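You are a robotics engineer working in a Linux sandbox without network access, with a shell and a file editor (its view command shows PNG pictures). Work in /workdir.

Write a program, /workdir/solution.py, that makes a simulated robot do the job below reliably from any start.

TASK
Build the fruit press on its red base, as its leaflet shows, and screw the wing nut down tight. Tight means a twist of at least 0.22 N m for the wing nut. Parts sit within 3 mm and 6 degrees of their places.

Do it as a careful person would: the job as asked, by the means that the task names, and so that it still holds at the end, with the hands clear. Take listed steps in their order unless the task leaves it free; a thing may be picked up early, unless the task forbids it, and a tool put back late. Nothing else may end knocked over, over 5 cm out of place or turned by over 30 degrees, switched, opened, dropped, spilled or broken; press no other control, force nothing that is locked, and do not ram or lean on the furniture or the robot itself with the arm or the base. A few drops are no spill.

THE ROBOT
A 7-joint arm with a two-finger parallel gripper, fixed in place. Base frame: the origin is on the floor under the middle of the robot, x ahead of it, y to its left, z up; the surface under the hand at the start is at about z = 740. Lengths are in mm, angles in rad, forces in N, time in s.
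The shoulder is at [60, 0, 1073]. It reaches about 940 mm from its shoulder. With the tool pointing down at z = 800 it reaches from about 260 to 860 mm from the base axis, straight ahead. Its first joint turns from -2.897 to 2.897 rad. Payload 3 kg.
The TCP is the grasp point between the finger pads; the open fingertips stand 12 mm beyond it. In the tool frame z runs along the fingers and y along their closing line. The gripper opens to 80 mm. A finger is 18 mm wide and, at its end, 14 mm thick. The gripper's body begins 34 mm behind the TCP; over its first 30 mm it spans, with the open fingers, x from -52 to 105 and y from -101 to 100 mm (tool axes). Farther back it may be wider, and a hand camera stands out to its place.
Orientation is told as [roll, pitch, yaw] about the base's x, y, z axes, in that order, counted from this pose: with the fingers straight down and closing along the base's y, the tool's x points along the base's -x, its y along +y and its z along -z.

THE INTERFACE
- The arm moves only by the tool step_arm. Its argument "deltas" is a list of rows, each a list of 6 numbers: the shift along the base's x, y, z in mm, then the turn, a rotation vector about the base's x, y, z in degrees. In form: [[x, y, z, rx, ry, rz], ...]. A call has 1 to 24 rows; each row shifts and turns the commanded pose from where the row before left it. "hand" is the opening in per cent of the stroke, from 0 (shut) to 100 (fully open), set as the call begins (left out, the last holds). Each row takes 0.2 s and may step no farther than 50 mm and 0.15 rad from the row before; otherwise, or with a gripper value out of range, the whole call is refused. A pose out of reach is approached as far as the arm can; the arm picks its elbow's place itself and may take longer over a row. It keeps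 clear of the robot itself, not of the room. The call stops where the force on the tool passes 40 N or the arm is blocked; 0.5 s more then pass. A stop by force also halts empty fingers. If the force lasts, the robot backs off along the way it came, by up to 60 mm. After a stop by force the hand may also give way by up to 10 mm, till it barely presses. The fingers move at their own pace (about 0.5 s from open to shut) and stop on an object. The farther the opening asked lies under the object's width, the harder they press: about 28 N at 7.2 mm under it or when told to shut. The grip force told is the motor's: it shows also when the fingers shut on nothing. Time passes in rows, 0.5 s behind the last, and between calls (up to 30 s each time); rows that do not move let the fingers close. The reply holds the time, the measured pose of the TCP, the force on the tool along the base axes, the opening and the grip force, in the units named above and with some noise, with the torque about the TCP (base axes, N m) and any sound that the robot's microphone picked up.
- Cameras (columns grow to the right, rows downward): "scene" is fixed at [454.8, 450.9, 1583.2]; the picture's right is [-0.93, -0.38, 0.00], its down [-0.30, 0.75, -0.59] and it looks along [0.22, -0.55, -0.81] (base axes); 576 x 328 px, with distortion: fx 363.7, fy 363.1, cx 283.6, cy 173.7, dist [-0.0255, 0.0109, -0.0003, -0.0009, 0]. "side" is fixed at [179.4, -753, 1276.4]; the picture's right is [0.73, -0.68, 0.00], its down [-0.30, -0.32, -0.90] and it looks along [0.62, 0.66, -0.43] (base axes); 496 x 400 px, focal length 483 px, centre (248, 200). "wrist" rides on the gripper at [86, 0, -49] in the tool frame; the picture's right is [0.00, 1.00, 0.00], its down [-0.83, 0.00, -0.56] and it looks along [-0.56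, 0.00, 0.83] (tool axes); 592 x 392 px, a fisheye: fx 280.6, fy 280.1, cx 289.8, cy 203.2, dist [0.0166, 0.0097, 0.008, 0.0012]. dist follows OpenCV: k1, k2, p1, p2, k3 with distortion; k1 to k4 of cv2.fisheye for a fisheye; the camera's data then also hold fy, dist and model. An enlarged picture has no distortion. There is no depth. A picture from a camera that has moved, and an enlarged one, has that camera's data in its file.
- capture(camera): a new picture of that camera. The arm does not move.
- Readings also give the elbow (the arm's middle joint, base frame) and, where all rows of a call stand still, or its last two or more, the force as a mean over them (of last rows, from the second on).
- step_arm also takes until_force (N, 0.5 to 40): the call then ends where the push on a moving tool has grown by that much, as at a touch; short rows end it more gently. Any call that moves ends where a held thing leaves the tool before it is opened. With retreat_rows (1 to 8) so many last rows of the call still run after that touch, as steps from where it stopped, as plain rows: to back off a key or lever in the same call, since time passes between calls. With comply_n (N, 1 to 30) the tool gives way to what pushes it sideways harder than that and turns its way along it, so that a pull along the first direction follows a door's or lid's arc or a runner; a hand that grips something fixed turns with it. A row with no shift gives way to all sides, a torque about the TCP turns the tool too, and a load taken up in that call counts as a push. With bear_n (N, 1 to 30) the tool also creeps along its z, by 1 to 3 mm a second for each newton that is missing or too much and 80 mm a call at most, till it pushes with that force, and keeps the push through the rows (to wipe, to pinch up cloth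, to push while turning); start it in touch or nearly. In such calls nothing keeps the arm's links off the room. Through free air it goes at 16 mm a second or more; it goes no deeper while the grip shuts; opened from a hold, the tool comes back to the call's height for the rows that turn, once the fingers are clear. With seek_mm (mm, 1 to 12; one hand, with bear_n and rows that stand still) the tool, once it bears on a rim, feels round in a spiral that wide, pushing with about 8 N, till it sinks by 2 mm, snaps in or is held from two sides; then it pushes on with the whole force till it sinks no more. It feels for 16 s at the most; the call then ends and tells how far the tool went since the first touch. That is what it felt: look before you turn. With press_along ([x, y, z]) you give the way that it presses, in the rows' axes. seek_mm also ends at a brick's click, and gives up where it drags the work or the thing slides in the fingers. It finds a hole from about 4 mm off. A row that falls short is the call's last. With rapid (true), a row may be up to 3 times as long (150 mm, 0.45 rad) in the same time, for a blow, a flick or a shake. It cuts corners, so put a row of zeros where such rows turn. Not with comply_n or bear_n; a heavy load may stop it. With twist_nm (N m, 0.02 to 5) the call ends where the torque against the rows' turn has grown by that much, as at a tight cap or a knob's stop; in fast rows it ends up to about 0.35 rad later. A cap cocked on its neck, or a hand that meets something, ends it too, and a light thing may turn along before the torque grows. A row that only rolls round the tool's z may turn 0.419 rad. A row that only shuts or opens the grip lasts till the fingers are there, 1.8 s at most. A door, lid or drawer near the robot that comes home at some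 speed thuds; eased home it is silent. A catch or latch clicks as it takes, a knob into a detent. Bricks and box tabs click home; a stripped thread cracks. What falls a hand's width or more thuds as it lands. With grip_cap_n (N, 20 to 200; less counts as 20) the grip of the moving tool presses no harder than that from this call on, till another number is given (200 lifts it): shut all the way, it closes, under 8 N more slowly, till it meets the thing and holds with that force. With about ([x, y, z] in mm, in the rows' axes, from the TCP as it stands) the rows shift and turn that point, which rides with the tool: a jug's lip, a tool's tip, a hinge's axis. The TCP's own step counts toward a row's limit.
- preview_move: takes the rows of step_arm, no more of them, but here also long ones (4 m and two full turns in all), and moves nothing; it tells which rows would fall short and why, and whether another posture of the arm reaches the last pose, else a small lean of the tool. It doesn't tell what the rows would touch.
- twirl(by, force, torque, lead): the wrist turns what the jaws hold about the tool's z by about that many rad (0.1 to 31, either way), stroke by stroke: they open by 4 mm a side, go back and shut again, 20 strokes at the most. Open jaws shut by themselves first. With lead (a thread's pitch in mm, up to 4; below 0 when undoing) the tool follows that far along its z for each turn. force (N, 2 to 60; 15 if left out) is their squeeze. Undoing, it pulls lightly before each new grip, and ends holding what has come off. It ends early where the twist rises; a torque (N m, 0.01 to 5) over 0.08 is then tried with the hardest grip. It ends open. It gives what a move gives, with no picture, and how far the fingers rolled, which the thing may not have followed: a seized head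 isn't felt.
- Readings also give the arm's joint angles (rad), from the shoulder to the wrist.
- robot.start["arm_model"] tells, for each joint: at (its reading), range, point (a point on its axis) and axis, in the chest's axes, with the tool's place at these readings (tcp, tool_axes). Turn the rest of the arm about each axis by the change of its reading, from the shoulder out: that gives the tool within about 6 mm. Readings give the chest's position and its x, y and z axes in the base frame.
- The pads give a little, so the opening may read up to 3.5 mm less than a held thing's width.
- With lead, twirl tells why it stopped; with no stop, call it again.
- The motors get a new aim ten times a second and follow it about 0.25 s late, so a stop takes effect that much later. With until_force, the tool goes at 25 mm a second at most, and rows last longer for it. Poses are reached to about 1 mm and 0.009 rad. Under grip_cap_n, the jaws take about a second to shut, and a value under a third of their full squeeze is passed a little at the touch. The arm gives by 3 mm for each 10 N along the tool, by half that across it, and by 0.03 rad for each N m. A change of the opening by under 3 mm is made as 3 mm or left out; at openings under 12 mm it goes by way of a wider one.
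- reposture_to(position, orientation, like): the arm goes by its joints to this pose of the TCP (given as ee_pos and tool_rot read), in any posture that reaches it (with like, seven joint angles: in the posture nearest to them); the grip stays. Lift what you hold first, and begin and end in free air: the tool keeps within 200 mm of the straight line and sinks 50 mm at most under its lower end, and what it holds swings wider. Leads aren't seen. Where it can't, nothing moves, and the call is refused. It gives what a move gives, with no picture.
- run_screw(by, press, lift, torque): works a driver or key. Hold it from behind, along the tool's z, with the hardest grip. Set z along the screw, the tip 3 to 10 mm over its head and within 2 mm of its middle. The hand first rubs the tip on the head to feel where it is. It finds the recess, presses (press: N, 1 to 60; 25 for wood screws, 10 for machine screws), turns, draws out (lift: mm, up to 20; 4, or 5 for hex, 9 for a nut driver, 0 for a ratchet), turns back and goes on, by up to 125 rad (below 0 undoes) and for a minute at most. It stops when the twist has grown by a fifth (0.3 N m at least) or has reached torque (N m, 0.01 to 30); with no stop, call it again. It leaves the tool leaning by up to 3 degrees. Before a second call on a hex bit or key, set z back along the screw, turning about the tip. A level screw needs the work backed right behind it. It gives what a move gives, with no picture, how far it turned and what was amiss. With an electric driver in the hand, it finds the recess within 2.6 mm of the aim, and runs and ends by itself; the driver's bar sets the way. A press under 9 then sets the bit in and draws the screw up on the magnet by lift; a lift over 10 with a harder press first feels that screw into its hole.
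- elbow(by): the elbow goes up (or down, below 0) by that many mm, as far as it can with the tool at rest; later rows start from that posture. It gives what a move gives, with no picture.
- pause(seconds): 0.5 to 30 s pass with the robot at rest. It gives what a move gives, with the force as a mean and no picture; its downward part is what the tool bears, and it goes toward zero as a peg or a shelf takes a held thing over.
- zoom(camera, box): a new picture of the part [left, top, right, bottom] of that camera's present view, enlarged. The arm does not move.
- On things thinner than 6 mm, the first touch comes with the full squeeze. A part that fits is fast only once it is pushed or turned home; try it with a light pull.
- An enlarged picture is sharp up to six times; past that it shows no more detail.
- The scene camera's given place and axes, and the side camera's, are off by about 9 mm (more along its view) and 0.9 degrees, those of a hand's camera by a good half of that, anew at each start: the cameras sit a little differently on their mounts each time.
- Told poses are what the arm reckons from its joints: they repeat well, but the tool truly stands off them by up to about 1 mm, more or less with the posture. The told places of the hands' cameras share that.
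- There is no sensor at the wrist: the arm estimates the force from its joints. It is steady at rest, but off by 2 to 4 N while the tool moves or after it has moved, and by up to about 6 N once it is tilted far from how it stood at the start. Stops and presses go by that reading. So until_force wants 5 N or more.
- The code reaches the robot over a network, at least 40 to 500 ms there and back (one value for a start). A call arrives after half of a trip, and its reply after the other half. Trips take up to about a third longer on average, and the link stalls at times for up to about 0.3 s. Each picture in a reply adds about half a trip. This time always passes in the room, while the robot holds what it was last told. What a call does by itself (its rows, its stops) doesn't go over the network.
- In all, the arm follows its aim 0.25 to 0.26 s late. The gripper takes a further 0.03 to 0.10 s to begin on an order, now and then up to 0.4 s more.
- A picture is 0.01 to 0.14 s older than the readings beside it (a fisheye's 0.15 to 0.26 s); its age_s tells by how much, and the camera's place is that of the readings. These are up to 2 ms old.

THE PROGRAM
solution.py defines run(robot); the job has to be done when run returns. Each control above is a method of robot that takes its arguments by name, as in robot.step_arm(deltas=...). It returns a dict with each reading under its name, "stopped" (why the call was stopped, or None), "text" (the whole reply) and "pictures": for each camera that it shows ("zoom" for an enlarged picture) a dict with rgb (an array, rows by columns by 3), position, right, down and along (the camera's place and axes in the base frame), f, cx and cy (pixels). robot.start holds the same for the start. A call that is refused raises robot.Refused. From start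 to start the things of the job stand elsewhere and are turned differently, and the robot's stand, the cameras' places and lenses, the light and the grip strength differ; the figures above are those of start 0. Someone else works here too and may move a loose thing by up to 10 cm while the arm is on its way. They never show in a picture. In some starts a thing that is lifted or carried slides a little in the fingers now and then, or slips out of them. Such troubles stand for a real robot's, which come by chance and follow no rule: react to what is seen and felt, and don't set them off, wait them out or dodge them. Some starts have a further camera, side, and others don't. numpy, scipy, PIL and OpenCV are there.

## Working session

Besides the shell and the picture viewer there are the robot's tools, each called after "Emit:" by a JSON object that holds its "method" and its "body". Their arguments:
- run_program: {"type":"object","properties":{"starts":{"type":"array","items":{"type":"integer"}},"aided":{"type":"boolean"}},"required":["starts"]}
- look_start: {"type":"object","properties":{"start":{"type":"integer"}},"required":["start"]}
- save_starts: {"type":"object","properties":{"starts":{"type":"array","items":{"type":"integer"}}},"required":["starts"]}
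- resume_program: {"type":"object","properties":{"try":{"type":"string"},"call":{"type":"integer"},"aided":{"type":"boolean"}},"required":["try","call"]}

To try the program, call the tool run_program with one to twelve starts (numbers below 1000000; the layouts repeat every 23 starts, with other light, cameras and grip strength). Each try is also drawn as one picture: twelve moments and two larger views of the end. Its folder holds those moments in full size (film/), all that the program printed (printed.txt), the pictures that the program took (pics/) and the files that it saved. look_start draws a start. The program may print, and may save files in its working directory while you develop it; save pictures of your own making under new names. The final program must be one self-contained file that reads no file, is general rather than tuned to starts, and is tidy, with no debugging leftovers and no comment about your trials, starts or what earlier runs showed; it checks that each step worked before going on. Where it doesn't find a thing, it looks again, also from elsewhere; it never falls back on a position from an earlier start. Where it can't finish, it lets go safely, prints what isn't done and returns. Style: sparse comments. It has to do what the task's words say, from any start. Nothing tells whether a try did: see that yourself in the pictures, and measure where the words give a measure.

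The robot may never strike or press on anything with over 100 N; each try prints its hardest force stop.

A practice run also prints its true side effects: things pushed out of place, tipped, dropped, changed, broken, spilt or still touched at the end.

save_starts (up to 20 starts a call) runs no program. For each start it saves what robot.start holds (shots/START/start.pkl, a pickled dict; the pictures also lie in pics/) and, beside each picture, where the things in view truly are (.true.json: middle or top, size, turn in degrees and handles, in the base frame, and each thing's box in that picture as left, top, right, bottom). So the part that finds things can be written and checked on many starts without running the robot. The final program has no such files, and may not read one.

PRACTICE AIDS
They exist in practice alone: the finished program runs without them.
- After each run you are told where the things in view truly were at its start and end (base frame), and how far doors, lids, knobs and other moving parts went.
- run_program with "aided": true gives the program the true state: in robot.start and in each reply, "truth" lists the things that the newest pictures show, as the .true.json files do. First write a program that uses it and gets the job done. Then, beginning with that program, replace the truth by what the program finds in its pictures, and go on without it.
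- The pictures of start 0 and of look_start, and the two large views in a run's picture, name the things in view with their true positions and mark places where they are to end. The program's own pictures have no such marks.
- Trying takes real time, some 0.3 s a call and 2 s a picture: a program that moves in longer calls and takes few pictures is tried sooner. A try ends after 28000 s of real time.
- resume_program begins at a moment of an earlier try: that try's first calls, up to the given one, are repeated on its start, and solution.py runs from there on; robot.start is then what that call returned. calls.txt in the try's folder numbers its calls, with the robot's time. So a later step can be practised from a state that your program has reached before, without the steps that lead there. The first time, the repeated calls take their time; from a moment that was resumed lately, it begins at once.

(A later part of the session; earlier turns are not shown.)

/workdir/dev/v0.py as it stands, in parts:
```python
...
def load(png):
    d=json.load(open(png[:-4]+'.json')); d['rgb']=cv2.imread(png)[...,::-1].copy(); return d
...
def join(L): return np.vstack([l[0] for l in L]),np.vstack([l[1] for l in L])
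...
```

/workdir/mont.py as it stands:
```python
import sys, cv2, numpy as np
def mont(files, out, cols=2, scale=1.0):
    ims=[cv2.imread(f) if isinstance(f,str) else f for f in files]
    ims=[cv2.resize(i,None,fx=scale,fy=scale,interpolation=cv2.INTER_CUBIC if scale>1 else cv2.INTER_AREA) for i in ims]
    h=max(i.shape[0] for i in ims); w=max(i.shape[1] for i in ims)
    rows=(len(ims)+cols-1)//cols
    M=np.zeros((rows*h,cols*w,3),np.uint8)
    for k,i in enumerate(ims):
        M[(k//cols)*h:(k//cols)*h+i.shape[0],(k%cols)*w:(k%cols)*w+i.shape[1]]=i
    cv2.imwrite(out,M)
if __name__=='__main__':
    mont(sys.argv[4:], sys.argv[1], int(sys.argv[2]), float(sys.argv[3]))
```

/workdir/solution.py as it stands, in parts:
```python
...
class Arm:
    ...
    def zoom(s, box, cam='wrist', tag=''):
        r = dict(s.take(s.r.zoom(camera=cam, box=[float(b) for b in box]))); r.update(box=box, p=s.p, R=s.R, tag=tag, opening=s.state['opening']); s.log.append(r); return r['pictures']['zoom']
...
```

View /workdir/pics/m1.png

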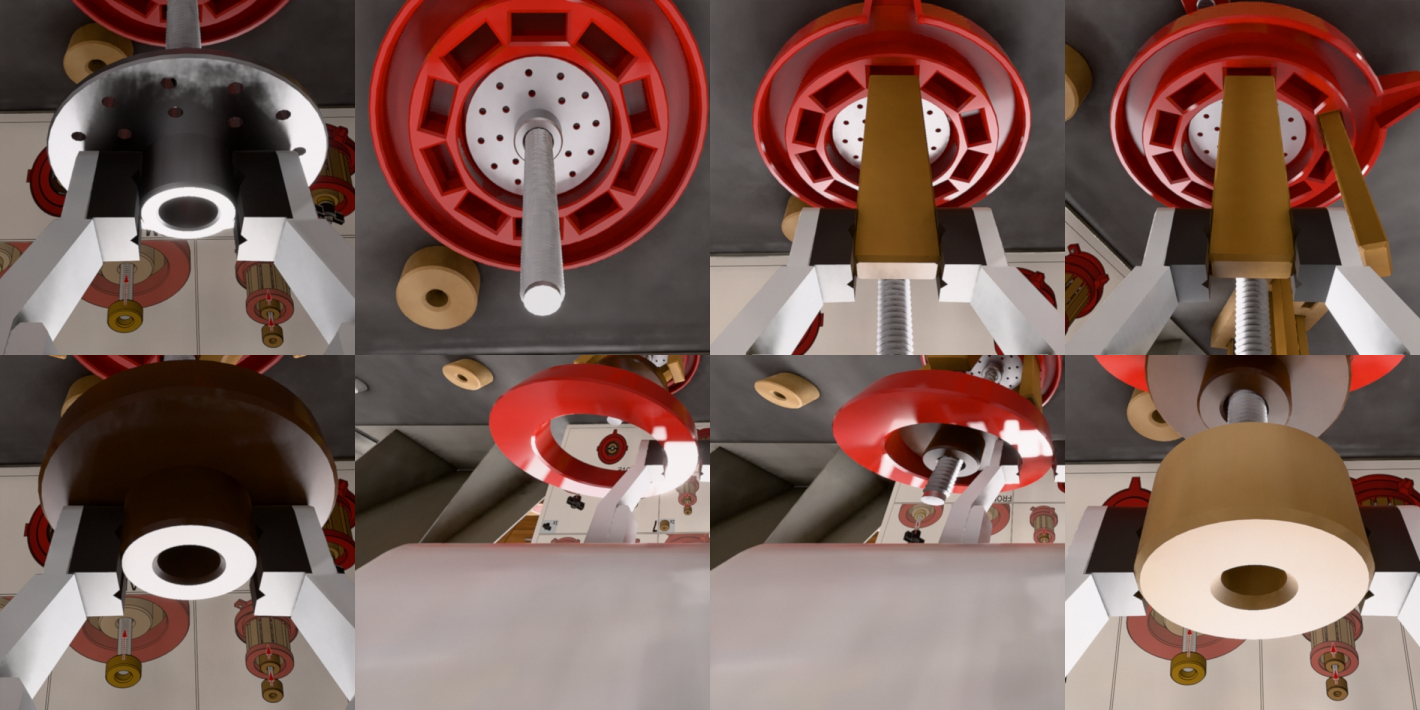

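```bash
cd /workdir; python3 - <<'E'
import json,glob,numpy as np
for s in range(12):
    T={}
    for f in glob.glob(f'shots/{s}/pics/*.true.json'):
        for t in json.load(open(f))['things']:
            p=t['centre']; T[(t['name'],round(p[0]),round(p[1]))]=p
    st=np.array([p for k,p in T.items() if 'stave' in k[0]])
    print(s,'staves',len(st),st.mean(0).round(),'maxr',np.hypot(st[:,0]-60,st[:,1]).max().round(),[(k[0].split()[-1][:3] if 'strainer' not in k[0] else 'str',k[1],k[2]) for k in T if 'stave' not in k[0]])
E
cat > dev/exp2_head.py <<'E'
import numpy as np, cv2
from scipy.spatial.transform import Rotation as Rot
np.set_printoptions(precision=2, suppress=True, linewidth=200)
R0 = np.diag([-1., 1., -1.])
CAM = np.array([86., 0, -49]); ALONG = np.array([-.5626, 0, .8267])
def down(yaw, pitch=0., roll=0.):
    return Rot.from_euler('xyz', [roll, pitch, yaw]).as_matrix() @ R0
def project(pic, P):
    R = np.array([pic['right'], pic['down'], pic['along']])
    q = (np.asarray(P, float) - pic['position']) @ R.T
    r = np.hypot(q[..., 0], q[..., 1]) + 1e-9; t = np.arctan2(r, q[..., 2]); k = pic['dist']
    s = t * (1 + k[0]*t**2 + k[1]*t**4 + k[2]*t**6 + k[3]*t**8) / r
    return np.stack([pic['f']*s*q[..., 0] + pic['cx'], pic.get('fy', pic['f'])*s*q[..., 1] + pic['cy']], -1)
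KNOWN=('clock','ee_pos','tool_rot','contact_force','wrist_torque','opening','finger_force','joint angles','elbow','chest position','chest axes',"joints allow a turn about the tool's z of",'mean force','truth')
def U(t): return np.array([np.cos(t),np.sin(t),0])
class Arm:
    def __init__(s, robot):
        s.r = robot; s.take(robot.start)
        s.lens = dict(f=280.6, fy=280.1, cx=289.8, cy=203.2, dist=[0.0166, 0.0097, 0.008, 0.0012], model='fisheye')
    def take(s, r):
        if 'ee_pos' in r:
            s.p = np.array(r['ee_pos']); e = r['tool_rot']; s.R = down(*e[::-1]); s.state = r
            az = np.arctan2(s.p[1], s.p[0]-60) - r['joint angles'][6]
            s.a = np.array([az + (e[2] - az + np.pi) % (2*np.pi) - np.pi, e[1], e[0]])
            extra = [l for l in r['text'].split('\n') if l.split(':')[0] not in KNOWN]
            if extra: print('   NOTE', extra)
        return r
    def rows(s, rows, tag='', **kw):
        while rows:
            r = s.take(s.r.step_arm(deltas=[[float(v) for v in q] for q in rows[:24]], **kw)); rows = rows[24:]
            if r['stopped'] or 'short by' in r['text']: break
        print(tag, 'at', s.p, s.a.round(3).tolist(), 'F', r['contact_force'], r['wrist_torque'], 'op', r['opening'], r['finger_force'], 't', r['clock'])
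        return r
    def go(s, p=None, ang=None, step=45., turn=.13, wait=0, **kw):
        p = s.p if p is None else np.array(p, float)
        ang = s.a if ang is None else np.array((list(np.atleast_1d(ang)) + [0, 0])[:3], float)
        n = int(max(1, np.ceil(np.linalg.norm(p - s.p) / step), np.ceil(np.linalg.norm(ang - s.a) / turn)))
        Rs = [down(*(s.a + (ang - s.a) * i / n)) for i in range(n + 1)]
        return s.rows([list((p - s.p) / n) + list(np.degrees(Rot.from_matrix(b @ a.T).as_rotvec())) for a, b in zip(Rs, Rs[1:])] + [[0.]*6]*wait, tag='go %s'%p, **kw)
    def shift(s, d, step=45., wait=0, **kw):
        d=np.array(d,float); n=int(max(1,np.ceil(np.linalg.norm(d)/step)))
        return s.rows([list(d/n)+[0,0,0]]*n+[[0.]*6]*wait, tag='shift', **kw)
    def z(s, z, **kw): return s.shift([0,0,z-s.p[2]], **kw)
    def over(s, p, ang, z=970, **kw):
        if s.p[2]<z-2: s.z(z)
        s.go([p[0],p[1],z], ang, **kw)
    def land(s, p, ang, z):
        s.go([p[0],p[1],z+12], ang); s.shift(np.array([p[0],p[1],z])-s.p, step=6)
    def hand(s, mm, wait=2, **kw): return s.shift([0,0,0], hand=mm/.8, wait=wait-1, **kw)
    def cam(s):
        c = dict(s.lens); c.update(position=s.p + s.R @ CAM, right=s.R[:, 1], along=s.R @ ALONG); c['down'] = np.cross(c['along'], c['right']); return c
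    def zoom_at(s, P, rad):
        c=s.cam(); W,H=592,392
        u = project(c, P); h = c['f'] * np.arctan(rad / np.linalg.norm(np.array(P) - c['position'])) * .9
        return s.r.zoom(camera='wrist', box=[float(v) for v in [max(0, u[0]-h), max(0, u[1]-h), min(W, u[0]+h), min(H, u[1]+h)]])
def run(robot):
    main(Arm(robot))
E
cat dev/exp2_head.py > solution.py; cat >> solution.py <<'E'
def main(a):
    B = np.array([611.06,-150.34,784.2])
    def ring(P,zg,op,name,yaw=0,pitch=0):
        if name:
            a.over(P,yaw,hand=op/.8); a.go([P[0],P[1],zg+90],(yaw,pitch))
            T=[np.array(t['centre']) for t in a.r.capture(camera='wrist')['truth'] if name in t['name'] and np.hypot(*(np.array(t['centre'])-B)[:2])>30]
            Q=min(T,key=lambda q:np.hypot(q[0]-P[0],q[1]-P[1]))
            if np.hypot(Q[0]-P[0],Q[1]-P[1])>2: P=Q; print('MOVED',P); a.go([P[0],P[1],zg+90],(yaw,pitch))
        a.land(P,(yaw,pitch),zg+30); a.zoom_at([P[0],P[1],750],45); a.z(zg,step=8,until_force=8); a.hand(0); a.z(zg+40,step=10)
        a.over(B,(0,pitch),z=960); a.land(B,(0,pitch),930); a.zoom_at(a.p+[0,0,-10],45)
        a.z(873,step=3,until_force=8); a.hand(a.state['opening']+5); a.z(960); a.zoom_at(B+[0,0,50],70)
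    ring([380.2,-284.1],756,40,'strainer')
    K=np.array([663.9,111.1,0]); t=U(2.531); w=U(2.531+np.pi/2); yaw=2.531-np.pi
    for n,pk in enumerate([5,7,9,1,3,4,6,8,0,2]):
        g=14 if n<5 else 9; j=n%5
        P=K+(23 if n<5 else -23)*t+w*38*(2-j)
        a.over(P+w*1,yaw,hand=26/.8)
        a.go([*(P+w*1)[:2],890],yaw); a.zoom_at(P+[0,0,831],50)
        a.land(P+w*1,yaw,847)
        a.z(831+12-g,step=3,until_force=8); a.hand(0); a.z(860,step=6); a.z(1010)
        th=pk*np.pi/5; Q=B+46*U(th); y=(th-np.pi+2.1)%(2*np.pi)-2.1
        if y>3.2: y-=np.pi
        a.over(Q,y,z=1010); a.land(Q,y,784+85+12-g+5); a.zoom_at(a.p+[0,0,-35],62)
        a.z(857 if g>10 else 867.5,step=2,until_force=8); a.hand(26); a.z(900,step=10)
    ring([558.7,-309.5],765,50,'pressing plate')
    H=np.array([408.1,-99.4,0])
    a.over(H+[0,46.5,0],0,hand=50)
    a.land(H+[0,46.5,0],0,775); a.z(757,step=8,until_force=8); a.hand(0); a.z(800,step=10)
    a.over(B+[0,46.5,0],0,z=960); a.land(B+[0,46.5,0],0,930); a.zoom_at(a.p+[0,-46,0],70); a.z(868,step=3,until_force=8); a.zoom_at(a.p+[0,-46,0],70); a.hand(24); a.z(960); a.over(B,0,hand=100); a.zoom_at(B+[0,0,70],70)
    a.z(890); a.z(869,step=2,until_force=8)
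    ring([655.9,-457.5],758,70,'block')
    ring([717.8,-210.5],759,70,'block',yaw=-.5+np.pi/2*0,pitch=0) if 0 else None
E
```

```text
0 staves 10 [835. 119. 788.] maxr 824.0 [('str', 650, -193), ('pla', 857, -177), ('blo', 656, -312), ('blo', 689, -455), ('col', 796, -443), ('hoo', 622, -3)]
1 staves 10 [663. 111. 788.] maxr 685.0 [('str', 379, -283), ('pla', 558, -309), ('blo', 655, -457), ('blo', 717, -210), ('col', 518, -473), ('hoo', 407, -99)]
2 staves 10 [781. 137. 788.] maxr 783.0 [('str', 599, -480), ('pla', 814, -367), ('blo', 669, -273), ('blo', 634, -380), ('col', 580, -130), ('hoo', 587, -10)]
3 staves 10 [727. 141. 788.] maxr 744.0 [('str', 572, -151), ('pla', 569, -324), ('blo', 809, -204), ('blo', 782, -304), ('col', 797, -415), ('hoo', 531, -6)]
4 staves 10 [714. 360. 788.] maxr 802.0 [('str', 429, 19), ('pla', 660, -179), ('blo', 686, 1), ('blo', 526, -153), ('col', 527, 55), ('hoo', 446, 274)]
5 staves 10 [715. 370. 788.] maxr 803.0 [('str', 482, -118), ('pla', 714, 149), ('blo', 557, 98), ('blo', 519, 314), ('col', 484, 41), ('hoo', 456, 596)]
6 staves 10 [657. 251. 788.] maxr 684.0 [('str', 428, 29), ('pla', 659, -129), ('blo', 534, -35), ('blo', 613, -241), ('col', 747, -121), ('hoo', 443, 152)]
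7 staves 10 [754. 192. 788.] maxr 764.0 [('str', 576, -303), ('pla', 707, -316), ('blo', 633, -153), ('blo', 752, -173), ('col', 489, -173), ('hoo', 491, -18)]
8 staves 10 [722. 168. 788.] maxr 728.0 [('str', 561, -457), ('pla', 579, -221), ('blo', 753, -266), ('blo', 401, -173), ('col', 663, -386), ('hoo', 471, 20)]
9 staves 10 [734. 215. 788.] maxr 738.0 [('str', 499, -78), ('pla', 707, -175), ('blo', 394, -144), ('blo', 687, -398), ('col', 766, -35), ('hoo', 527, 209)]
10 staves 10 [660. 234. 788.] maxr 720.0 [('str', 598, -198), ('pla', 438, 36), ('blo', 719, 77), ('blo', 709, -238), ('col', 755, -71), ('hoo', 496, 198)]
11 staves 10 [721. 285. 788.] maxr 769.0 [('str', 400, 168), ('pla', 644, -326), ('blo', 456, -37), ('blo', 515, -137), ('col', 706, -126), ('hoo', 488, 341)]
```

```bash
cd /workdir; python3 - <<'E'
s=open('solution.py').read()
s=s.replace("    ring([380.2,-284.1],756,40,'strainer')","""    a.over([717.8,-210.5],0.1,hand=100); a.land([717.8,-210.5],.1,790); a.z(758,step=8,until_force=8); a.hand(0); a.z(950); a.over([450,-380],0,z=950); a.land([450,-380],0,770); a.z(758,step=4,until_force=8); a.hand(70); a.z(900)
    ring([380.2,-284.1],756,40,'strainer')""")
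s=s.replace("    ring([717.8,-210.5],759,70,'block',yaw=-.5+np.pi/2*0,pitch=0) if 0 else None\n","""    ring([450,-380],758,70,'block')
    ring([518.8,-473.8],754,50,'collar')
    a.over([422.8,73.6],0,hand=100); a.go([422.8,73.6,800],0); a.zoom_at([422.8,73.6,755],50)
""")
open('solution.py','w').write(s)
E
```

```text
(no output)
```

Emit:
{"method": "run_program", "body": {"starts": [1], "aided": true}}

```text
start 1: the program ran to its end; ended at 511 s after 306 calls; force stops 0; side effects: none; picture: runs/009_start1/film.png
truly, at the start (base frame, mm): oak stave middle [688.0, 187.0, 788.0], turned 145.0 degrees; oak stave middle [666.0, 156.0, 788.0], turned 145.0 degrees; oak stave middle [644.0, 124.0, 788.0], turned 145.0 degrees; oak stave middle [622.0, 93.0, 788.0], turned 145.0 degrees; oak stave middle [600.0, 62.0, 788.0], turned 145.0 degrees; oak stave middle [726.0, 160.0, 788.0], turned 145.0 degrees; oak stave middle [704.0, 129.0, 788.0], turned 145.0 degrees; oak stave middle [682.0, 98.0, 788.0], turned 145.0 degrees; oak stave middle [660.0, 67.0, 788.0], turned 145.0 degrees; oak stave middle [638.0, 36.0, 788.0], turned 145.0 degrees; strainer plate middle [379.0, -283.0, 748.0], turned -81.0 degrees; pressing plate middle [558.0, -309.0, 753.0], turned -76.0 degrees; pressing block middle [655.0, -457.0, 752.0], turned -127.0 degrees; pressing block middle [717.0, -210.0, 752.0], turned -154.0 degrees; thrust collar middle [518.0, -473.0, 744.0], turned -103.0 degrees; top hoop middle [407.0, -99.0, 746.0], turned 172.0 degrees
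truly, at the end (base frame, mm): oak stave middle [688.0, 187.0, 788.0], turned 145.0 degrees; oak stave middle [666.0, 156.0, 788.0], turned 145.0 degrees; oak stave middle [644.0, 125.0, 788.0], turned 145.0 degrees; oak stave middle [622.0, 93.0, 788.0], turned 145.0 degrees; oak stave middle [567.0, -150.0, 813.0], turned -180.0 degrees; oak stave middle [726.0, 160.0, 788.0], turned 145.0 degrees; oak stave middle [704.0, 129.0, 788.0], turned 145.0 degrees; oak stave middle [682.0, 98.0, 788.0], turned 145.0 degrees; oak stave middle [660.0, 67.0, 788.0], turned 145.0 degrees; oak stave middle [575.0, -124.0, 813.0], turned 144.0 degrees; strainer plate middle [455.0, -254.0, 748.0], turned -86.0 degrees; pressing plate middle [610.0, -150.0, 793.0], turned -75.0 degrees; pressing block middle [610.0, -150.0, 818.0], turned -127.0 degrees; pressing block middle [610.0, -150.0, 842.0], turned -162.0 degrees; thrust collar middle [610.0, -150.0, 859.0], turned -103.0 degrees; top hoop middle [609.0, -148.0, 826.0], turned 175.0 degrees
 611.3 -150.5  872.4] [0.002, -0.002, 0.002] F [1.7, 1.0, -0.1] [-0.14, 0.19, 0.27] op 46.8 22.6 t 470.8
shift at [ 611.4 -150.5  872.3] [0.002, 0.004, -0.003] F [1.7, 1.3, 0.7] [-0.17, 0.24, 0.25] op 51.6 0.0 t 472.2
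shift at [ 610.8 -150.5  959.5] [0.002, 0.004, -0.003] F [1.9, 1.4, -1.2] [-0.12, 0.22, -0.07] op 51.6 0.0 t 473.5
shift at [ 611.  -150.5  970.7] [0.0, 0.004, -0.003] F [-0.9, -0.1, -1.6] [0.02, -0.09, -0.08] op 51.6 0.0 t 475.2
go [ 518.8 -473.8  970. ] at [ 519.1 -473.7  969.8] [-0.007, -0.007, 0.002] F [0.1, 1.1, -1.8] [-0.04, 0.02, -0.16] op 51.6 0.0 t 477.9
go [ 518.8 -473.8  844. ] at [ 518.3 -474.1  844.6] [0.002, 0.004, 0.0] F [-0.7, -1.1, -1.7] [0.12, -0.09, -0.01] op 51.6 0.1 t 479.4
go [ 518.8 -473.8  796. ] at [ 519.6 -473.3  795.6] [0.003, 0.004, 0.0] F [1.2, 1.0, -0.9] [-0.13, 0.13, 0.13] op 51.6 0.1 t 481.3
shift at [ 518.6 -473.8  783.5] [0.002, 0.004, 0.0] F [1.0, 0.1, 0.5] [0.03, 0.21, 0.14] op 51.6 0.1 t 482.6
shift at [ 518.6 -473.6  754. ] [0.002, 0.004, 0.0] F [0.3, 0.1, -1.2] [-0.04, -0.17, 0.2] op 51.6 0.0 t 485.4
shift at [ 518.6 -473.5  753.9] [0.002, 0.004, 0.0] F [0.3, 0.2, -1.3] [-0.04, -0.18, 0.2] op 28.6 22.6 t 486.9
shift at [ 518.5 -472.9  794.1] [0.002, 0.004, 0.002] F [2.4, 0.1, -1.7] [-0.06, 0.18, 0.05] op 28.6 22.7 t 488.8
shift at [ 518.4 -473.1  959.8] [0.002, 0.0, -0.002] F [1.3, 0.3, -2.0] [0.09, 0.07, 0.08] op 28.6 22.7 t 490.5
go [ 611.06 -150.34  960.  ] at [ 610.8 -151.2  960. ] [0.002, 0.0, 0.0] F [0.9, 0.6, -1.8] [0.18, 0.2, -0.04] op 28.6 23.0 t 493.1
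go [ 611.06 -150.34  942.  ] at [ 611.2 -150.2  941.9] [0.002, -0.002, 0.003] F [1.2, 0.7, -0.8] [0.05, 0.08, 0.03] op 28.6 23.2 t 494.2
shift at [ 611.4 -150.6  930.4] [0.002, -0.002, 0.003] F [0.0, 2.1, 0.2] [-0.1, -0.1, 0.14] op 28.6 23.0 t 495.5
shift at [ 610.9 -150.4  872.5] [0.002, -0.002, 0.003] F [1.0, 1.3, -0.5] [-0.21, 0.06, 0.17] op 28.6 22.7 t 501.0
shift at [ 610.9 -150.4  872.4] [0.002, -0.002, 0.003] F [1.2, 1.2, 0.0] [-0.2, 0.07, 0.19] op 33.6 0.0 t 502.6
shift at [ 611.1 -151.   960.3] [0.002, -0.002, 0.003] F [0.2, -1.1, -1.5] [0.08, 0.02, 0.1] op 33.6 0.1 t 504.0
shift at [ 611.1 -151.   969.1] [0.003, -0.002, 0.003] F [1.0, 0.9, -2.1] [-0.12, 0.14, 0.02] op 33.6 0.0 t 505.9
go [422.8  73.6 970. ] at [422.7  74.  970.3] [-0.007, 0.004, -0.002] F [2.6, -0.6, -1.5] [0.16, 0.29, -0.06] op 80.0 0.1 t 508.3
go [422.8  73.6 800. ] at [422.6  73.9 800.4] [0.002, -0.007, 0.0] F [0.6, 0.2, -0.2] [-0.02, -0.13, 0.03] op 80.0 0.1 t 510.1
```

```bash
cd /workdir; sed -n 1,110p runs/009_start1/printed.txt | cut -c1-190
```

```text
go [ 717.8 -210.5  970. ] at [ 717.6 -210.   970.6] [0.1, 0.005, 0.003] F [0.0, -0.1, -1.5] [0.13, -0.03, -0.12] op 80.0 0.0 t 2.1
go [ 717.8 -210.5  802. ] at [ 717.7 -210.9  801.6] [0.098, -0.005, -0.002] F [0.5, -1.3, -1.6] [0.09, 0.01, 0.05] op 80.0 0.1 t 3.9
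shift at [ 717.9 -210.8  790.3] [0.098, -0.004, -0.005] F [0.5, -1.3, -2.1] [0.18, 0.0, 0.13] op 80.0 0.1 t 5.2
shift at [ 717.9 -210.1  757. ] [0.098, -0.004, -0.005] F [1.5, -0.1, 0.2] [0.0, 0.21, 0.18] op 80.0 0.1 t 7.4
shift at [ 717.9 -210.1  757. ] [0.098, -0.004, -0.005] F [1.5, 0.0, 0.1] [-0.01, 0.23, 0.18] op 46.8 22.7 t 9.1
shift at [ 717.6 -210.4  950.8] [0.098, -0.004, -0.005] F [-0.5, 0.4, -1.6] [-0.07, 0.03, -0.06] op 46.8 22.7 t 11.2
go [ 450. -380.  950.] at [ 449.9 -379.7  948.9] [0.003, 0.002, -0.002] F [0.2, 0.7, -0.9] [-0.17, -0.14, 0.17] op 46.8 23.2 t 13.7
go [ 450. -380.  782.] at [ 449.6 -380.7  782.7] [0.002, -0.002, 0.003] F [0.2, 0.6, -0.2] [-0.12, 0.07, 0.02] op 46.8 22.8 t 15.4
shift at [ 450.  -380.   770.2] [0.002, -0.002, 0.003] F [-0.1, -0.8, -1.0] [0.02, -0.06, 0.0] op 46.8 23.0 t 17.0
shift at [ 449.8 -380.2  757.8] [0.002, -0.002, 0.005] F [0.9, 1.0, -1.1] [-0.07, 0.13, 0.08] op 46.8 23.1 t 18.7
shift at [ 449.9 -380.1  758. ] [0.002, -0.002, 0.003] F [0.9, 1.0, -0.8] [-0.09, 0.14, 0.07] op 70.0 0.1 t 20.2
shift at [ 449.7 -379.5  899.4] [0.002, -0.002, 0.003] F [-0.2, -0.5, -0.8] [0.16, -0.29, -0.19] op 70.0 0.0 t 21.9
shift at [ 449.4 -379.5  970. ] [0.002, -0.002, 0.003] F [1.1, 0.3, -2.1] [-0.07, 0.14, 0.06] op 70.0 0.0 t 23.2
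go [ 380.2 -284.1  970. ] at [ 380.5 -283.8  970. ] [0.002, -0.003, 0.0] F [0.2, 0.0, -1.3] [0.13, -0.1, 0.01] op 39.8 0.0 t 24.7
go [ 380.2 -284.1  846. ] at [ 380.3 -284.2  846.1] [-0.009, 0.005, -0.003] F [0.4, -1.2, -0.7] [0.18, -0.07, -0.08] op 39.8 0.1 t 26.2
go [ 380.2 -284.1  798. ] at [ 380.1 -284.4  798.2] [0.0, -0.002, 0.002] F [1.5, 0.8, -1.9] [0.07, 0.06, 0.06] op 39.8 0.1 t 28.1
shift at [ 379.9 -284.6  785.9] [0.002, -0.002, 0.002] F [0.3, -1.0, -1.9] [0.24, -0.15, 0.02] op 39.8 0.1 t 29.7
shift at [ 380.3 -284.5  756. ] [0.0, -0.002, 0.002] F [1.3, 0.1, 1.0] [-0.01, 0.1, 0.19] op 39.8 0.1 t 32.4
shift at [ 380.4 -284.3  756.1] [0.002, -0.002, 0.002] F [1.3, 0.1, 1.0] [-0.02, 0.11, 0.18] op 0.0 17.6 t 33.9
shift at [ 379.6 -284.2  795.8] [0.0, -0.002, 0.002] F [0.5, 0.7, -2.6] [0.19, -0.05, -0.19] op 0.0 18.6 t 35.6
shift at [ 379.3 -284.1  960.5] [0.002, -0.004, 0.0] F [1.0, -0.6, -1.1] [0.07, -0.13, 0.13] op 0.0 18.4 t 37.4
go [ 611.06 -150.34  960.  ] at [ 612.1 -150.2  959.2] [0.002, 0.0, 0.002] F [-0.7, -0.2, -2.3] [-0.13, -0.11, -0.01] op 0.0 18.1 t 39.7
go [ 611.06 -150.34  942.  ] at [ 610.5 -150.6  943. ] [0.002, 0.0, 0.002] F [-0.4, 0.2, -1.5] [-0.08, -0.23, -0.09] op 0.0 18.0 t 40.8
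shift at [ 610.7 -150.6  929.3] [0.002, 0.001, 0.002] F [1.7, -1.1, -1.1] [-0.05, 0.11, 0.05] op 0.0 18.0 t 42.3
   NOTE ["stopped in row 8: the force on the tool changed by as much as was asked; the commanded pose now lies on the row's line, as far along as the tool got"]
shift at [ 611.5 -150.6  912.7] [0.002, 0.001, 0.002] F [0.6, 0.9, 0.3] [-0.12, 0.15, 0.04] op 0.0 18.3 t 45.5
shift at [ 611.5 -150.7  912.7] [0.002, 0.001, 0.002] F [0.7, 0.7, 0.0] [-0.1, 0.1, 0.03] op 4.0 0.0 t 46.8
shift at [ 610.9 -150.5  959.9] [0.002, 0.0, 0.002] F [0.9, 0.0, -1.9] [0.18, 0.04, -0.13] op 4.0 0.0 t 48.1
shift at [ 610.5 -150.8  970.4] [0.002, 0.001, 0.002] F [1.2, -0.2, -1.3] [0.2, 0.06, -0.09] op 4.0 0.1 t 49.9
go [600.91  61.2  970.  ] at [601.6  62.5 969.3] [-0.618, -0.003, -0.004] F [0.4, 0.1, 0.1] [0.01, 0.12, -0.04] op 26.0 0.1 t 51.8
go [600.91  61.2  890.  ] at [601.2  60.2 890. ] [-0.604, 0.005, 0.004] F [0.6, -0.4, -1.7] [0.05, -0.02, 0.03] op 26.0 0.1 t 53.2
go [600.91  61.2  859.  ] at [601.3  61.2 859.3] [-0.613, -0.003, 0.002] F [0.4, -0.9, -0.5] [0.13, -0.12, -0.27] op 26.0 0.1 t 55.0
shift at [600.7  61.  847.4] [-0.613, -0.003, 0.002] F [0.0, -0.2, -1.9] [0.16, -0.17, -0.08] op 26.0 0.1 t 56.5
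shift at [600.9  61.  828.6] [-0.613, -0.003, 0.002] F [0.9, 0.9, -0.7] [-0.06, 0.05, 0.05] op 26.0 0.2 t 58.8
shift at [600.8  61.  828.6] [-0.613, -0.003, 0.002] F [0.8, 0.9, -0.5] [-0.05, 0.03, 0.03] op 21.6 22.8 t 60.3
shift at [600.3  61.  860. ] [-0.613, -0.003, 0.002] F [1.2, 1.0, -0.7] [0.02, 0.08, -0.13] op 21.6 22.8 t 62.4
shift at [ 600.3   61.2 1010.4] [-0.613, -0.003, 0.002] F [1.1, -0.4, -2.0] [0.13, 0.11, -0.04] op 21.6 23.2 t 64.3
go [ 565.06 -150.34 1010.  ] at [ 565.8 -149.1 1009.2] [0.0, 0.003, -0.002] F [0.7, -0.4, -2.6] [0.15, -0.05, 0.1] op 21.6 23.0 t 67.0
go [ 565.06 -150.34  884.  ] at [ 565.2 -150.7  884.7] [0.0, -0.003, 0.0] F [1.2, 0.7, -1.7] [-0.16, 0.06, -0.02] op 21.6 23.6 t 68.5
shift at [ 565.  -150.4  872.2] [0.001, -0.002, 0.0] F [0.8, 0.1, -0.2] [-0.02, 0.02, 0.12] op 21.6 22.8 t 70.8
shift at [ 565.  -150.8  856.5] [0.001, -0.002, 0.0] F [1.9, 0.0, -0.8] [-0.04, 0.07, 0.02] op 21.6 22.8 t 73.9
shift at [ 565.  -150.8  856.7] [0.001, -0.002, 0.0] F [1.6, 0.1, -0.5] [-0.04, 0.09, 0.02] op 26.4 0.0 t 75.6
shift at [ 565.4 -151.2  900.5] [0.001, -0.002, 0.0] F [0.9, 0.3, -3.6] [-0.06, -0.05, -0.04] op 26.4 0.1 t 77.5
shift at [ 564.6 -151.1  970.2] [0.001, -0.003, 0.0] F [0.8, -1.7, -1.6] [0.17, -0.08, -0.06] op 26.4 0.1 t 78.8
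go [622.7   92.33 970.  ] at [622.9  91.5 969.6] [-0.611, 0.002, -0.004] F [-0.1, 0.6, -0.9] [-0.09, -0.08, -0.13] op 26.4 0.1 t 81.7
go [622.7   92.33 890.  ] at [623.2  94.1 890.2] [-0.611, 0.002, 0.003] F [0.7, 0.3, -0.3] [-0.14, -0.13, 0.0] op 26.4 0.1 t 83.7
go [622.7   92.33 859.  ] at [622.2  91.  859.3] [-0.613, 0.002, 0.004] F [0.6, 0.2, -0.6] [0.04, -0.02, 0.08] op 26.4 0.1 t 85.6
shift at [624.   92.7 846.7] [-0.611, 0.002, 0.004] F [1.7, 0.2, -1.4] [0.01, 0.07, 0.13] op 26.4 0.1 t 87.2
   NOTE ["stopped in row 4: the force on the tool changed by as much as was asked; the commanded pose now lies on the row's line, as far along as the tool got"]
shift at [624.   92.4 842.7] [-0.613, 0.0, 0.009] F [0.4, 0.3, -1.6] [0.0, 0.01, 0.02] op 26.4 0.0 t 88.9
shift at [623.5  92.9 844.1] [-0.611, 0.001, 0.0] F [1.1, -0.9, 2.8] [0.22, 0.07, -0.1] op 0.0 15.9 t 90.4
shift at [622.7  93.2 858.6] [-0.613, 0.002, 0.0] F [0.5, 0.2, -1.5] [0.03, 0.15, -0.36] op 0.0 16.1 t 91.9
shift at [ 622.9   93.2 1010. ] [-0.611, 0.002, 0.0] F [-0.1, -0.4, -1.2] [-0.02, -0.12, 0.0] op 0.0 15.8 t 93.6
go [ 596.85 -194.09 1010.  ] at [ 597.4 -194.5 1009.8] [1.264, -0.009, 0.0] F [1.0, 1.4, -1.7] [-0.23, 0.05, -0.14] op 0.0 15.8 t 97.6
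go [ 596.85 -194.09  884.  ] at [ 597.4 -194.8  884.4] [1.251, 0.005, -0.002] F [-0.6, -0.9, -1.4] [0.17, -0.09, -0.02] op 0.0 15.8 t 99.1
shift at [ 596.4 -193.9  871.6] [1.25, 0.005, -0.002] F [0.9, -1.0, 0.5] [0.23, -0.06, 0.23] op 0.0 15.7 t 100.6
shift at [ 596.4 -194.3  857.6] [1.25, 0.005, -0.002] F [0.3, 0.1, 0.8] [0.13, 0.06, 0.13] op 0.0 16.1 t 103.8
shift at [ 596.4 -194.3  857.7] [1.25, 0.005, -0.002] F [0.2, 0.0, 0.8] [0.15, 0.05, 0.14] op 26.0 0.1 t 105.3
shift at [ 596.3 -193.7  900.3] [1.25, 0.005, -0.002] F [0.7, -0.2, -1.7] [0.18, 0.07, -0.04] op 26.0 0.1 t 107.2
shift at [ 596.4 -194.3  969.7] [1.251, 0.005, -0.002] F [0.9, 1.0, -1.5] [-0.09, 0.11, -0.06] op 26.0 0.0 t 108.5
go [644.48 123.47 970.  ] at [644.5 123.6 969.7] [-0.613, -0.005, 0.0] F [0.3, -1.2, -1.2] [0.21, 0.09, 0.03] op 26.0 0.1 t 112.5
go [644.48 123.47 890.  ] at [644.3 123.4 891. ] [-0.609, 0.003, 0.005] F [0.7, 0.9, 0.1] [-0.01, -0.12, -0.01] op 26.0 0.1 t 113.8
go [644.48 123.47 859.  ] at [644.8 123.7 857.9] [-0.609, 0.005, -0.004] F [1.0, -0.5, -0.9] [0.0, 0.11, -0.07] op 26.0 0.0 t 115.5
shift at [644.1 123.9 847. ] [-0.609, 0.005, -0.004] F [0.5, 0.1, 0.2] [-0.11, 0.05, 0.09] op 26.0 0.0 t 116.8
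   NOTE ["stopped in row 4: the force on the tool changed by as much as was asked; the commanded pose now lies on the row's line, as far along as the tool got"]
shift at [645.3 124.  842.8] [-0.609, 0.005, -0.004] F [0.5, 0.6, -0.6] [0.07, 0.08, -0.04] op 26.0 0.1 t 118.6
shift at [644.6 123.  844. ] [-0.609, 0.005, -0.004] F [1.3, -0.4, 1.8] [0.09, 0.31, -0.17] op 0.0 17.9 t 120.1
shift at [644.7 123.2 858.5] [-0.607, 0.006, -0.003] F [1.1, -0.1, -1.2] [0.16, 0.11, -0.11] op 0.0 18.1 t 121.6
shift at [ 644.   123.4 1010.3] [-0.607, 0.006, -0.003] F [1.1, 1.3, -2.4] [-0.16, 0.08, 0.14] op 0.0 18.3 t 123.4
go [ 648.27 -177.38 1010.  ] at [ 649.5 -176.6 1010.7] [2.513, -0.005, 0.001] F [-0.4, 1.6, -1.7] [-0.07, -0.15, 0.03] op 0.0 18.2 t 130.2
go [ 648.27 -177.38  884.  ] at [ 648.  -177.6  883.6] [2.51, 0.0, -0.002] F [1.1, 0.7, -1.1] [-0.1, 0.17, -0.08] op 0.0 18.1 t 131.8
shift at [ 648.3 -177.3  872.2] [2.51, 0.0, -0.002] F [1.8, -0.5, -0.1] [0.14, 0.23, 0.13] op 0.0 17.5 t 133.1
shift at [ 648.4 -177.5  856.9] [2.51, 0.0, -0.002] F [1.0, 0.5, 0.1] [0.08, 0.12, 0.14] op 0.0 18.5 t 136.3
shift at [ 648.4 -177.5  857.1] [2.51, 0.0, -0.002] F [0.9, 0.5, 0.1] [0.06, 0.11, 0.14] op 26.0 0.0 t 137.8
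shift at [ 648.2 -176.8  900.1] [2.51, 0.002, -0.002] F [0.7, 0.0, -3.4] [-0.04, 0.13, -0.13] op 26.0 0.1 t 139.7
shift at [ 647.7 -177.7  969.9] [2.51, 0.002, -0.002] F [1.1, -0.4, -1.9] [0.06, 0.08, -0.02] op 26.0 0.1 t 141.0
go [666.27 154.6  970.  ] at [665.6 155.1 969.1] [-0.609, -0.005, 0.004] F [0.4, -1.3, -1.0] [0.29, -0.22, 0.01] op 26.0 0.1 t 147.8
go [666.27 154.6  890.  ] at [666.6 154.3 890.9] [-0.607, 0.005, 0.0] F [-0.8, 0.7, -1.6] [-0.06, -0.07, -0.06] op 26.0 0.0 t 149.1
go [666.27 154.6  859.  ] at [665.8 155.2 859.3] [-0.616, -0.004, -0.002] F [-0.4, 0.5, -0.3] [-0.09, -0.04, 0.09] op 26.0 0.0 t 150.8
shift at [666.6 154.6 846.4] [-0.616, -0.004, -0.002] F [0.5, 0.8, -0.4] [-0.01, 0.03, 0.15] op 26.0 0.1 t 152.3
   NOTE ["stopped in row 5: the force on the tool changed by as much as was asked; the commanded pose now lies on the row's line, as far along as the tool got"]
shift at [667.2 154.9 843.1] [-0.616, -0.004, 0.0] F [-1.0, 2.4, -0.1] [-0.16, -0.19, 0.04] op 26.0 0.1 t 154.2
shift at [666.6 154.7 844.5] [-0.615, -0.005, 0.002] F [1.2, 0.9, 1.2] [0.12, -0.07, -0.06] op 0.0 18.0 t 155.7
shift at [666.1 154.3 858.2] [-0.615, -0.005, 0.0] F [-0.1, -0.9, -2.7] [0.15, -0.1, -0.12] op 0.0 17.6 t 157.2
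shift at [ 666.4  154.8 1009.7] [-0.615, -0.005, 0.0] F [0.8, -0.5, -1.0] [0.1, -0.1, 0.0] op 0.0 18.1 t 158.9
go [ 648.27 -123.3  1010.  ] at [ 648.4 -123.6 1009.9] [0.628, 0.002, -0.003] F [1.3, 2.7, -0.8] [-0.34, 0.15, 0.05] op 0.0 17.6 t 161.9
go [ 648.27 -123.3   884.  ] at [ 648.8 -123.4  884.2] [0.628, 0.0, 0.0] F [-1.0, 0.6, 0.3] [-0.16, -0.23, -0.09] op 0.0 17.9 t 163.4
shift at [ 648.4 -123.4  871.7] [0.628, 0.0, 0.0] F [0.8, 0.9, 0.5] [-0.17, -0.19, 0.08] op 0.0 18.5 t 165.0
shift at [ 648.5 -123.2  857.1] [0.628, -0.002, 0.0] F [1.8, 0.2, -0.7] [-0.13, 0.14, 0.05] op 0.0 18.3 t 168.1
shift at [ 648.5 -123.2  857.2] [0.628, -0.002, 0.0] F [1.8, 0.2, -0.7] [-0.13, 0.15, 0.05] op 26.0 0.1 t 169.6
shift at [ 648.1 -123.4  900.2] [0.628, -0.002, -0.002] F [1.0, 1.1, -2.8] [-0.13, 0.02, -0.03] op 26.0 0.1 t 171.5
shift at [ 647.5 -123.1  970.1] [0.628, -0.002, -0.002] F [0.0, -1.0, -1.9] [0.08, 0.0, -0.05] op 26.0 0.1 t 172.8
go [688.06 185.74 970.  ] at [689.1 185.3 970.1] [-0.616, 0.0, -0.001] F [0.2, 0.5, -2.5] [0.02, 0.0, 0.0] op 26.0 0.1 t 175.8
go [688.06 185.74 890.  ] at [687.7 186.4 890.5] [-0.611, 0.0, 0.002] F [-0.1, -0.5, -0.2] [0.18, -0.05, -0.08] op 26.0 0.0 t 177.1
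go [688.06 185.74 859.  ] at [688.9 185.4 858.6] [-0.611, 0.002, 0.002] F [-0.4, 1.0, -1.2] [-0.17, -0.13, -0.14] op 26.0 0.1 t 178.8
shift at [687.  185.9 846.4] [-0.611, 0.002, 0.0] F [-0.3, -0.8, 0.3] [0.04, -0.26, 0.01] op 26.0 0.0 t 180.1
   NOTE ["stopped in row 4: the force on the tool changed by as much as was asked; the commanded pose now lies on the row's line, as far along as the tool got"]
shift at [688.  186.4 843.4] [-0.611, 0.002, -0.002] F [-0.1, 0.6, -1.0] [-0.03, -0.22, -0.08] op 26.0 0.0 t 181.9
shift at [688.  186.3 844.4] [-0.602, 0.002, 0.0] F [0.0, -0.5, 1.3] [0.04, -0.12, -0.04] op 0.0 18.0 t 183.4
shift at [687.4 186.1 858.7] [-0.602, 0.002, 0.0] F [0.1, -0.1, -2.3] [0.19, 0.05, -0.17] op 0.0 17.9 t 185.0
shift at [ 687.   185.3 1010.2] [-0.602, 0.002, 0.0] F [0.4, -0.1, -2.5] [0.17, -0.06, 0.03] op 0.0 18.5 t 186.7
go [ 596.85 -106.59 1010.  ] at [ 597.2 -106.4 1010.8] [-1.257, 0.0, 0.001] F [-0.5, 0.1, -1.4] [-0.09, -0.04, 0.19] op 0.0 18.1 t 189.1
go [ 596.85 -106.59  884.  ] at [ 597.2 -107.1  883.7] [-1.258, 0.002, 0.001] F [1.9, 1.3, -0.6] [-0.09, 0.01, -0.01] op 0.0 18.0 t 190.6
shift at [ 596.5 -106.2  871.6] [-1.258, 0.002, 0.001] F [0.8, 0.7, -0.3] [-0.01, -0.1, 0.15] op 0.0 17.7 t 191.9
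shift at [ 597.  -105.5  857.1] [-1.258, 0.002, 0.001] F [1.2, 0.9, 0.7] [-0.02, -0.14, 0.12] op 0.0 18.0 t 195.1
shift at [ 597.  -105.5  857.4] [-1.257, 0.0, 0.001] F [0.2, 0.9, 0.6] [-0.03, -0.26, 0.12] op 26.0 0.1 t 196.6
shift at [ 596.4 -105.5  899.6] [-1.257, 0.0, 0.001] F [0.9, -0.5, -2.4] [0.13, -0.01, -0.08] op 26.0 0.1 t 198.5
shift at [ 595.6 -105.6  970.2] [-1.258, 0.0, 0.001] F [0.5, 0.8, -2.4] [-0.13, 0.03, -0.09] op 26.0 0.0 t 199.8
go [638.6   34.83 970.  ] at [639.8  34.4 970.1] [-0.611, 0.0, -0.005] F [-0.6, -1.5, -1.7] [0.12, -0.11, 0.03] op 26.0 0.1 t 201.8
go [638.6   34.83 890.  ] at [639.4  35.3 890.7] [-0.611, -0.002, 0.007] F [-0.2, 0.5, -0.9] [-0.01, -0.09, -0.07] op 26.0 0.1 t 203.1
```

View /workdir/runs/009_start1/film.png

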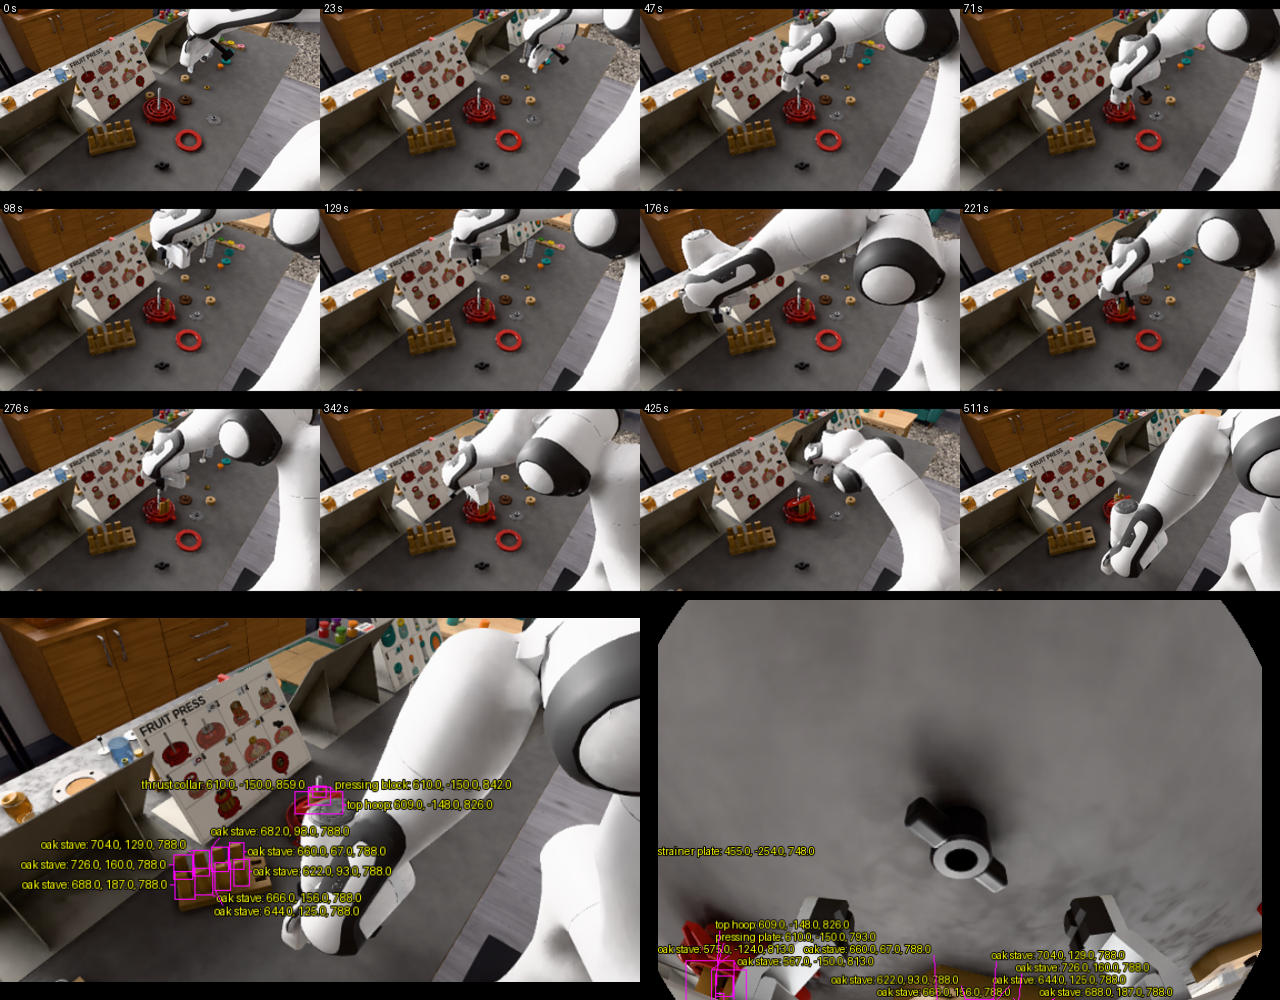

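```bash
cd /workdir; ls runs/009_start1/pics | grep png | tr '\n' ' '; sed -n 110,135p runs/009_start1/printed.txt | cut -c1-150; f=($(ls runs/009_start1/pics/*zoom.png)); python3 mont.py pics/m1.png 4 0.6 ${f[0]} ${f[3]} ${f[5]} ${f[-1]}
cat dev/exp2_head.py > solution.py; cat >> solution.py <<'E'
def main(a):
    import io, contextlib
    rng=np.random.default_rng(0)
    a.hand(26)
    for name,st,gain,n in (('A',4,1.,6),('B',4,.6,6),('C',2,1.,6),('D',8,.7,5)):
      for k in range(6):
        P=np.array([rng.uniform(450,740),rng.uniform(0,350),960]); yaw=rng.uniform(-.6,.6)
        out=[]
        with contextlib.redirect_stdout(io.StringIO()):
            a.go(P+[0,0,60],yaw); a.go(P+[0,0,0],yaw); out.append((a.p-P)[:2])
            for i in range(n):
                a.shift([*(gain*(P-a.p)[:2]),-st],step=4.5); out.append((a.p-P)[:2])
            a.shift([0,0,-4],step=3,until_force=8); out.append((a.p-P)[:2])
            a.shift([0,0,-12],step=3,until_force=8); out.append((a.p-P)[:2])
        print(name,' '.join('%5.1f,%5.1f |'%tuple(o) for o in out))
E
```

```text
000_scene.png 000_side.png 000_wrist.png 020_wrist.png 024_zoom.png 034_zoom.png 039_zoom.png 044_zoom.png 057_zoom.png 066_zoom.png 078_zoom.png 087_zoom.png 100_zoom.png 110_zoom.png 122_zoom.png 130_zoom.png 141_zoom.png 149_zoom.png 160_zoom.png 168_zoom.png 179_zoom.png 187_zoom.png 198_zoom.png 206_zoom.png 219_zoom.png 228_zoom.png 238_zoom.png 246_wrist.png 249_zoom.png 258_zoom.png 262_zoom.png 275_zoom.png 277_zoom.png 283_zoom.png 289_wrist.png 292_zoom.png 301_zoom.png 305_zoom.png 309_wrist.png 313_zoom.png 321_zoom.png 326_zoom.png 330_wrist.png 333_zoom.png 341_zoom.png 346_zoom.png 350_zoom.png go [638.6   34.83 890.  ] at [639.4  35.3 890.7] [-0.611, -0.002, 0.007] F [-0.2, 0.5, -0.9] [-0.01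, -0.09, -0.07] op 26.0 0.1 t 203.1
go [638.6   34.83 859.  ] at [637.8  34.3 858.5] [-0.612, 0.002, -0.002] F [0.3, -0.3, -0.5] [0.02, 0.07, 0.12] op 26.0 0.0 t 204.8
shift at [637.8  35.  846.5] [-0.611, 0.002, -0.002] F [0.7, 1.5, -2.0] [-0.07, 0.08, 0.07] op 26.0 0.0 t 206.2
shift at [638.8  35.3 833.9] [-0.611, 0.002, -0.002] F [-0.4, 0.0, -0.4] [0.1, -0.09, 0.22] op 26.0 0.0 t 208.1
shift at [638.7  35.2 834. ] [-0.611, 0.002, -0.002] F [-0.5, 0.0, -0.3] [0.1, -0.09, 0.22] op 21.2 23.3 t 209.6
shift at [638.5  35.1 860.5] [-0.611, 0.002, -0.002] F [2.0, -0.2, -3.0] [0.23, 0.23, 0.08] op 21.2 23.0 t 211.5
shift at [ 637.9   35.  1009.6] [-0.611, 0.002, -0.003] F [0.2, 0.4, -2.6] [0.05, 0.13, -0.12] op 21.2 22.9 t 213.2
go [ 573.85 -123.3  1010.  ] at [ 574.2 -123.5 1009.7] [-0.63, 0.0, 0.002] F [1.7, 0.5, -1.9] [0.09, 0.24, 0.11] op 21.2 22.9 t 214.9
go [ 573.85 -123.3   889.  ] at [ 574.  -123.1  889.9] [-0.63, -0.002, 0.002] F [0.6, 0.6, -0.8] [-0.21, 0.02, 0.06] op 21.2 23.2 t 216.4
shift at [ 573.9 -122.7  877. ] [-0.63, 0.0, 0.002] F [-0.3, 1.3, 0.3] [-0.18, -0.23, 0.08] op 21.2 23.1 t 218.0
shift at [ 573.7 -123.4  869.5] [-0.63, 0.0, 0.0] F [-1.0, -0.5, 4.7] [-0.18, -0.05, 0.1] op 21.2 23.3 t 220.6
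shift at [ 573.7 -123.   867.8] [-0.63, 0.0, -0.002] F [1.0, 0.3, -0.5] [0.11, -0.08, -0.02] op 26.4 0.1 t 222.1
shift at [ 573.9 -122.9  899.1] [-0.628, 0.0, -0.002] F [-0.1, 0.4, -2.5] [-0.21, 0.01, -0.04] op 26.4 0.1 t 223.8
shift at [ 573.2 -123.   970.7] [-0.628, -0.002, -0.002] F [1.8, 0.6, -3.2] [0.07, 0.12, 0.02] op 26.4 0.0 t 225.1
go [660.38  65.96 970.  ] at [661.2  66.5 969.5] [-0.611, 0.0, 0.0] F [0.4, -0.5, -0.1] [-0.17, -0.07, 0.04] op 26.4 0.0 t 227.0
go [660.38  65.96 890.  ] at [659.7  65.2 890.2] [-0.611, 0.002, 0.0] F [1.1, 0.6, -1.8] [-0.09, 0.1, 0.09] op 26.4 0.0 t 228.5
go [660.38  65.96 859.  ] at [661.   65.5 858.7] [-0.611, 0.002, 0.0] F [0.4, 0.7, -1.9] [-0.12, 0.04, 0.13] op 26.4 0.1 t 230.6
shift at [660.2  66.7 847.6] [-0.611, 0.002, 0.0] F [1.4, 0.2, -0.2] [-0.09, 0.11, 0.18] op 26.4 0.1 t 231.9
   NOTE ["stopped in row 5: the force on the tool changed by as much as was asked; the commanded pose now lies on the row's line, as far along as the 
shift at [660.9  66.4 842.9] [-0.611, 0.0, 0.007] F [0.6, -0.6, 1.2] [0.14, 0.15, -0.02] op 26.2 0.0 t 233.8
shift at [660.4  65.9 843.9] [-0.611, 0.002, -0.004] F [0.4, -0.5, 1.6] [0.09, 0.07, -0.02] op 0.0 17.1 t 235.3
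shift at [660.4  66.4 859.3] [-0.611, 0.002, -0.004] F [1.9, -0.5, -2.7] [0.04, 0.06, -0.2] op 0.0 17.3 t 236.8
shift at [ 659.7   66.3 1009.7] [-0.611, 0.002, -0.004] F [0.5, -0.7, -1.9] [0.12, 0.01, -0.04] op 0.0 16.4 t 238.5
go [ 573.85 -177.38 1010.  ] at [ 573.5 -177.5 1009.5] [0.632, -0.004, 0.007] F [0.4, -1.1, -0.3] [0.1, 0.13, -0.08] op 0.0 16.5 t 241.4
go [ 573.85 -177.38  889.  ] at [ 574.1 -177.9  888.8] [0.627, 0.002, 0.0] F [0.9, -1.1, -0.2] [0.11, 0.14, 0.24] op 0.0 16.9 t 242.9
shift at [ 573.7 -176.7  876.9] [0.627, 0.0, 0.0] F [1.0, 0.1, -0.5] [-0.04, 0.13, 0.24] op 0.0 17.1 t 244.3
```

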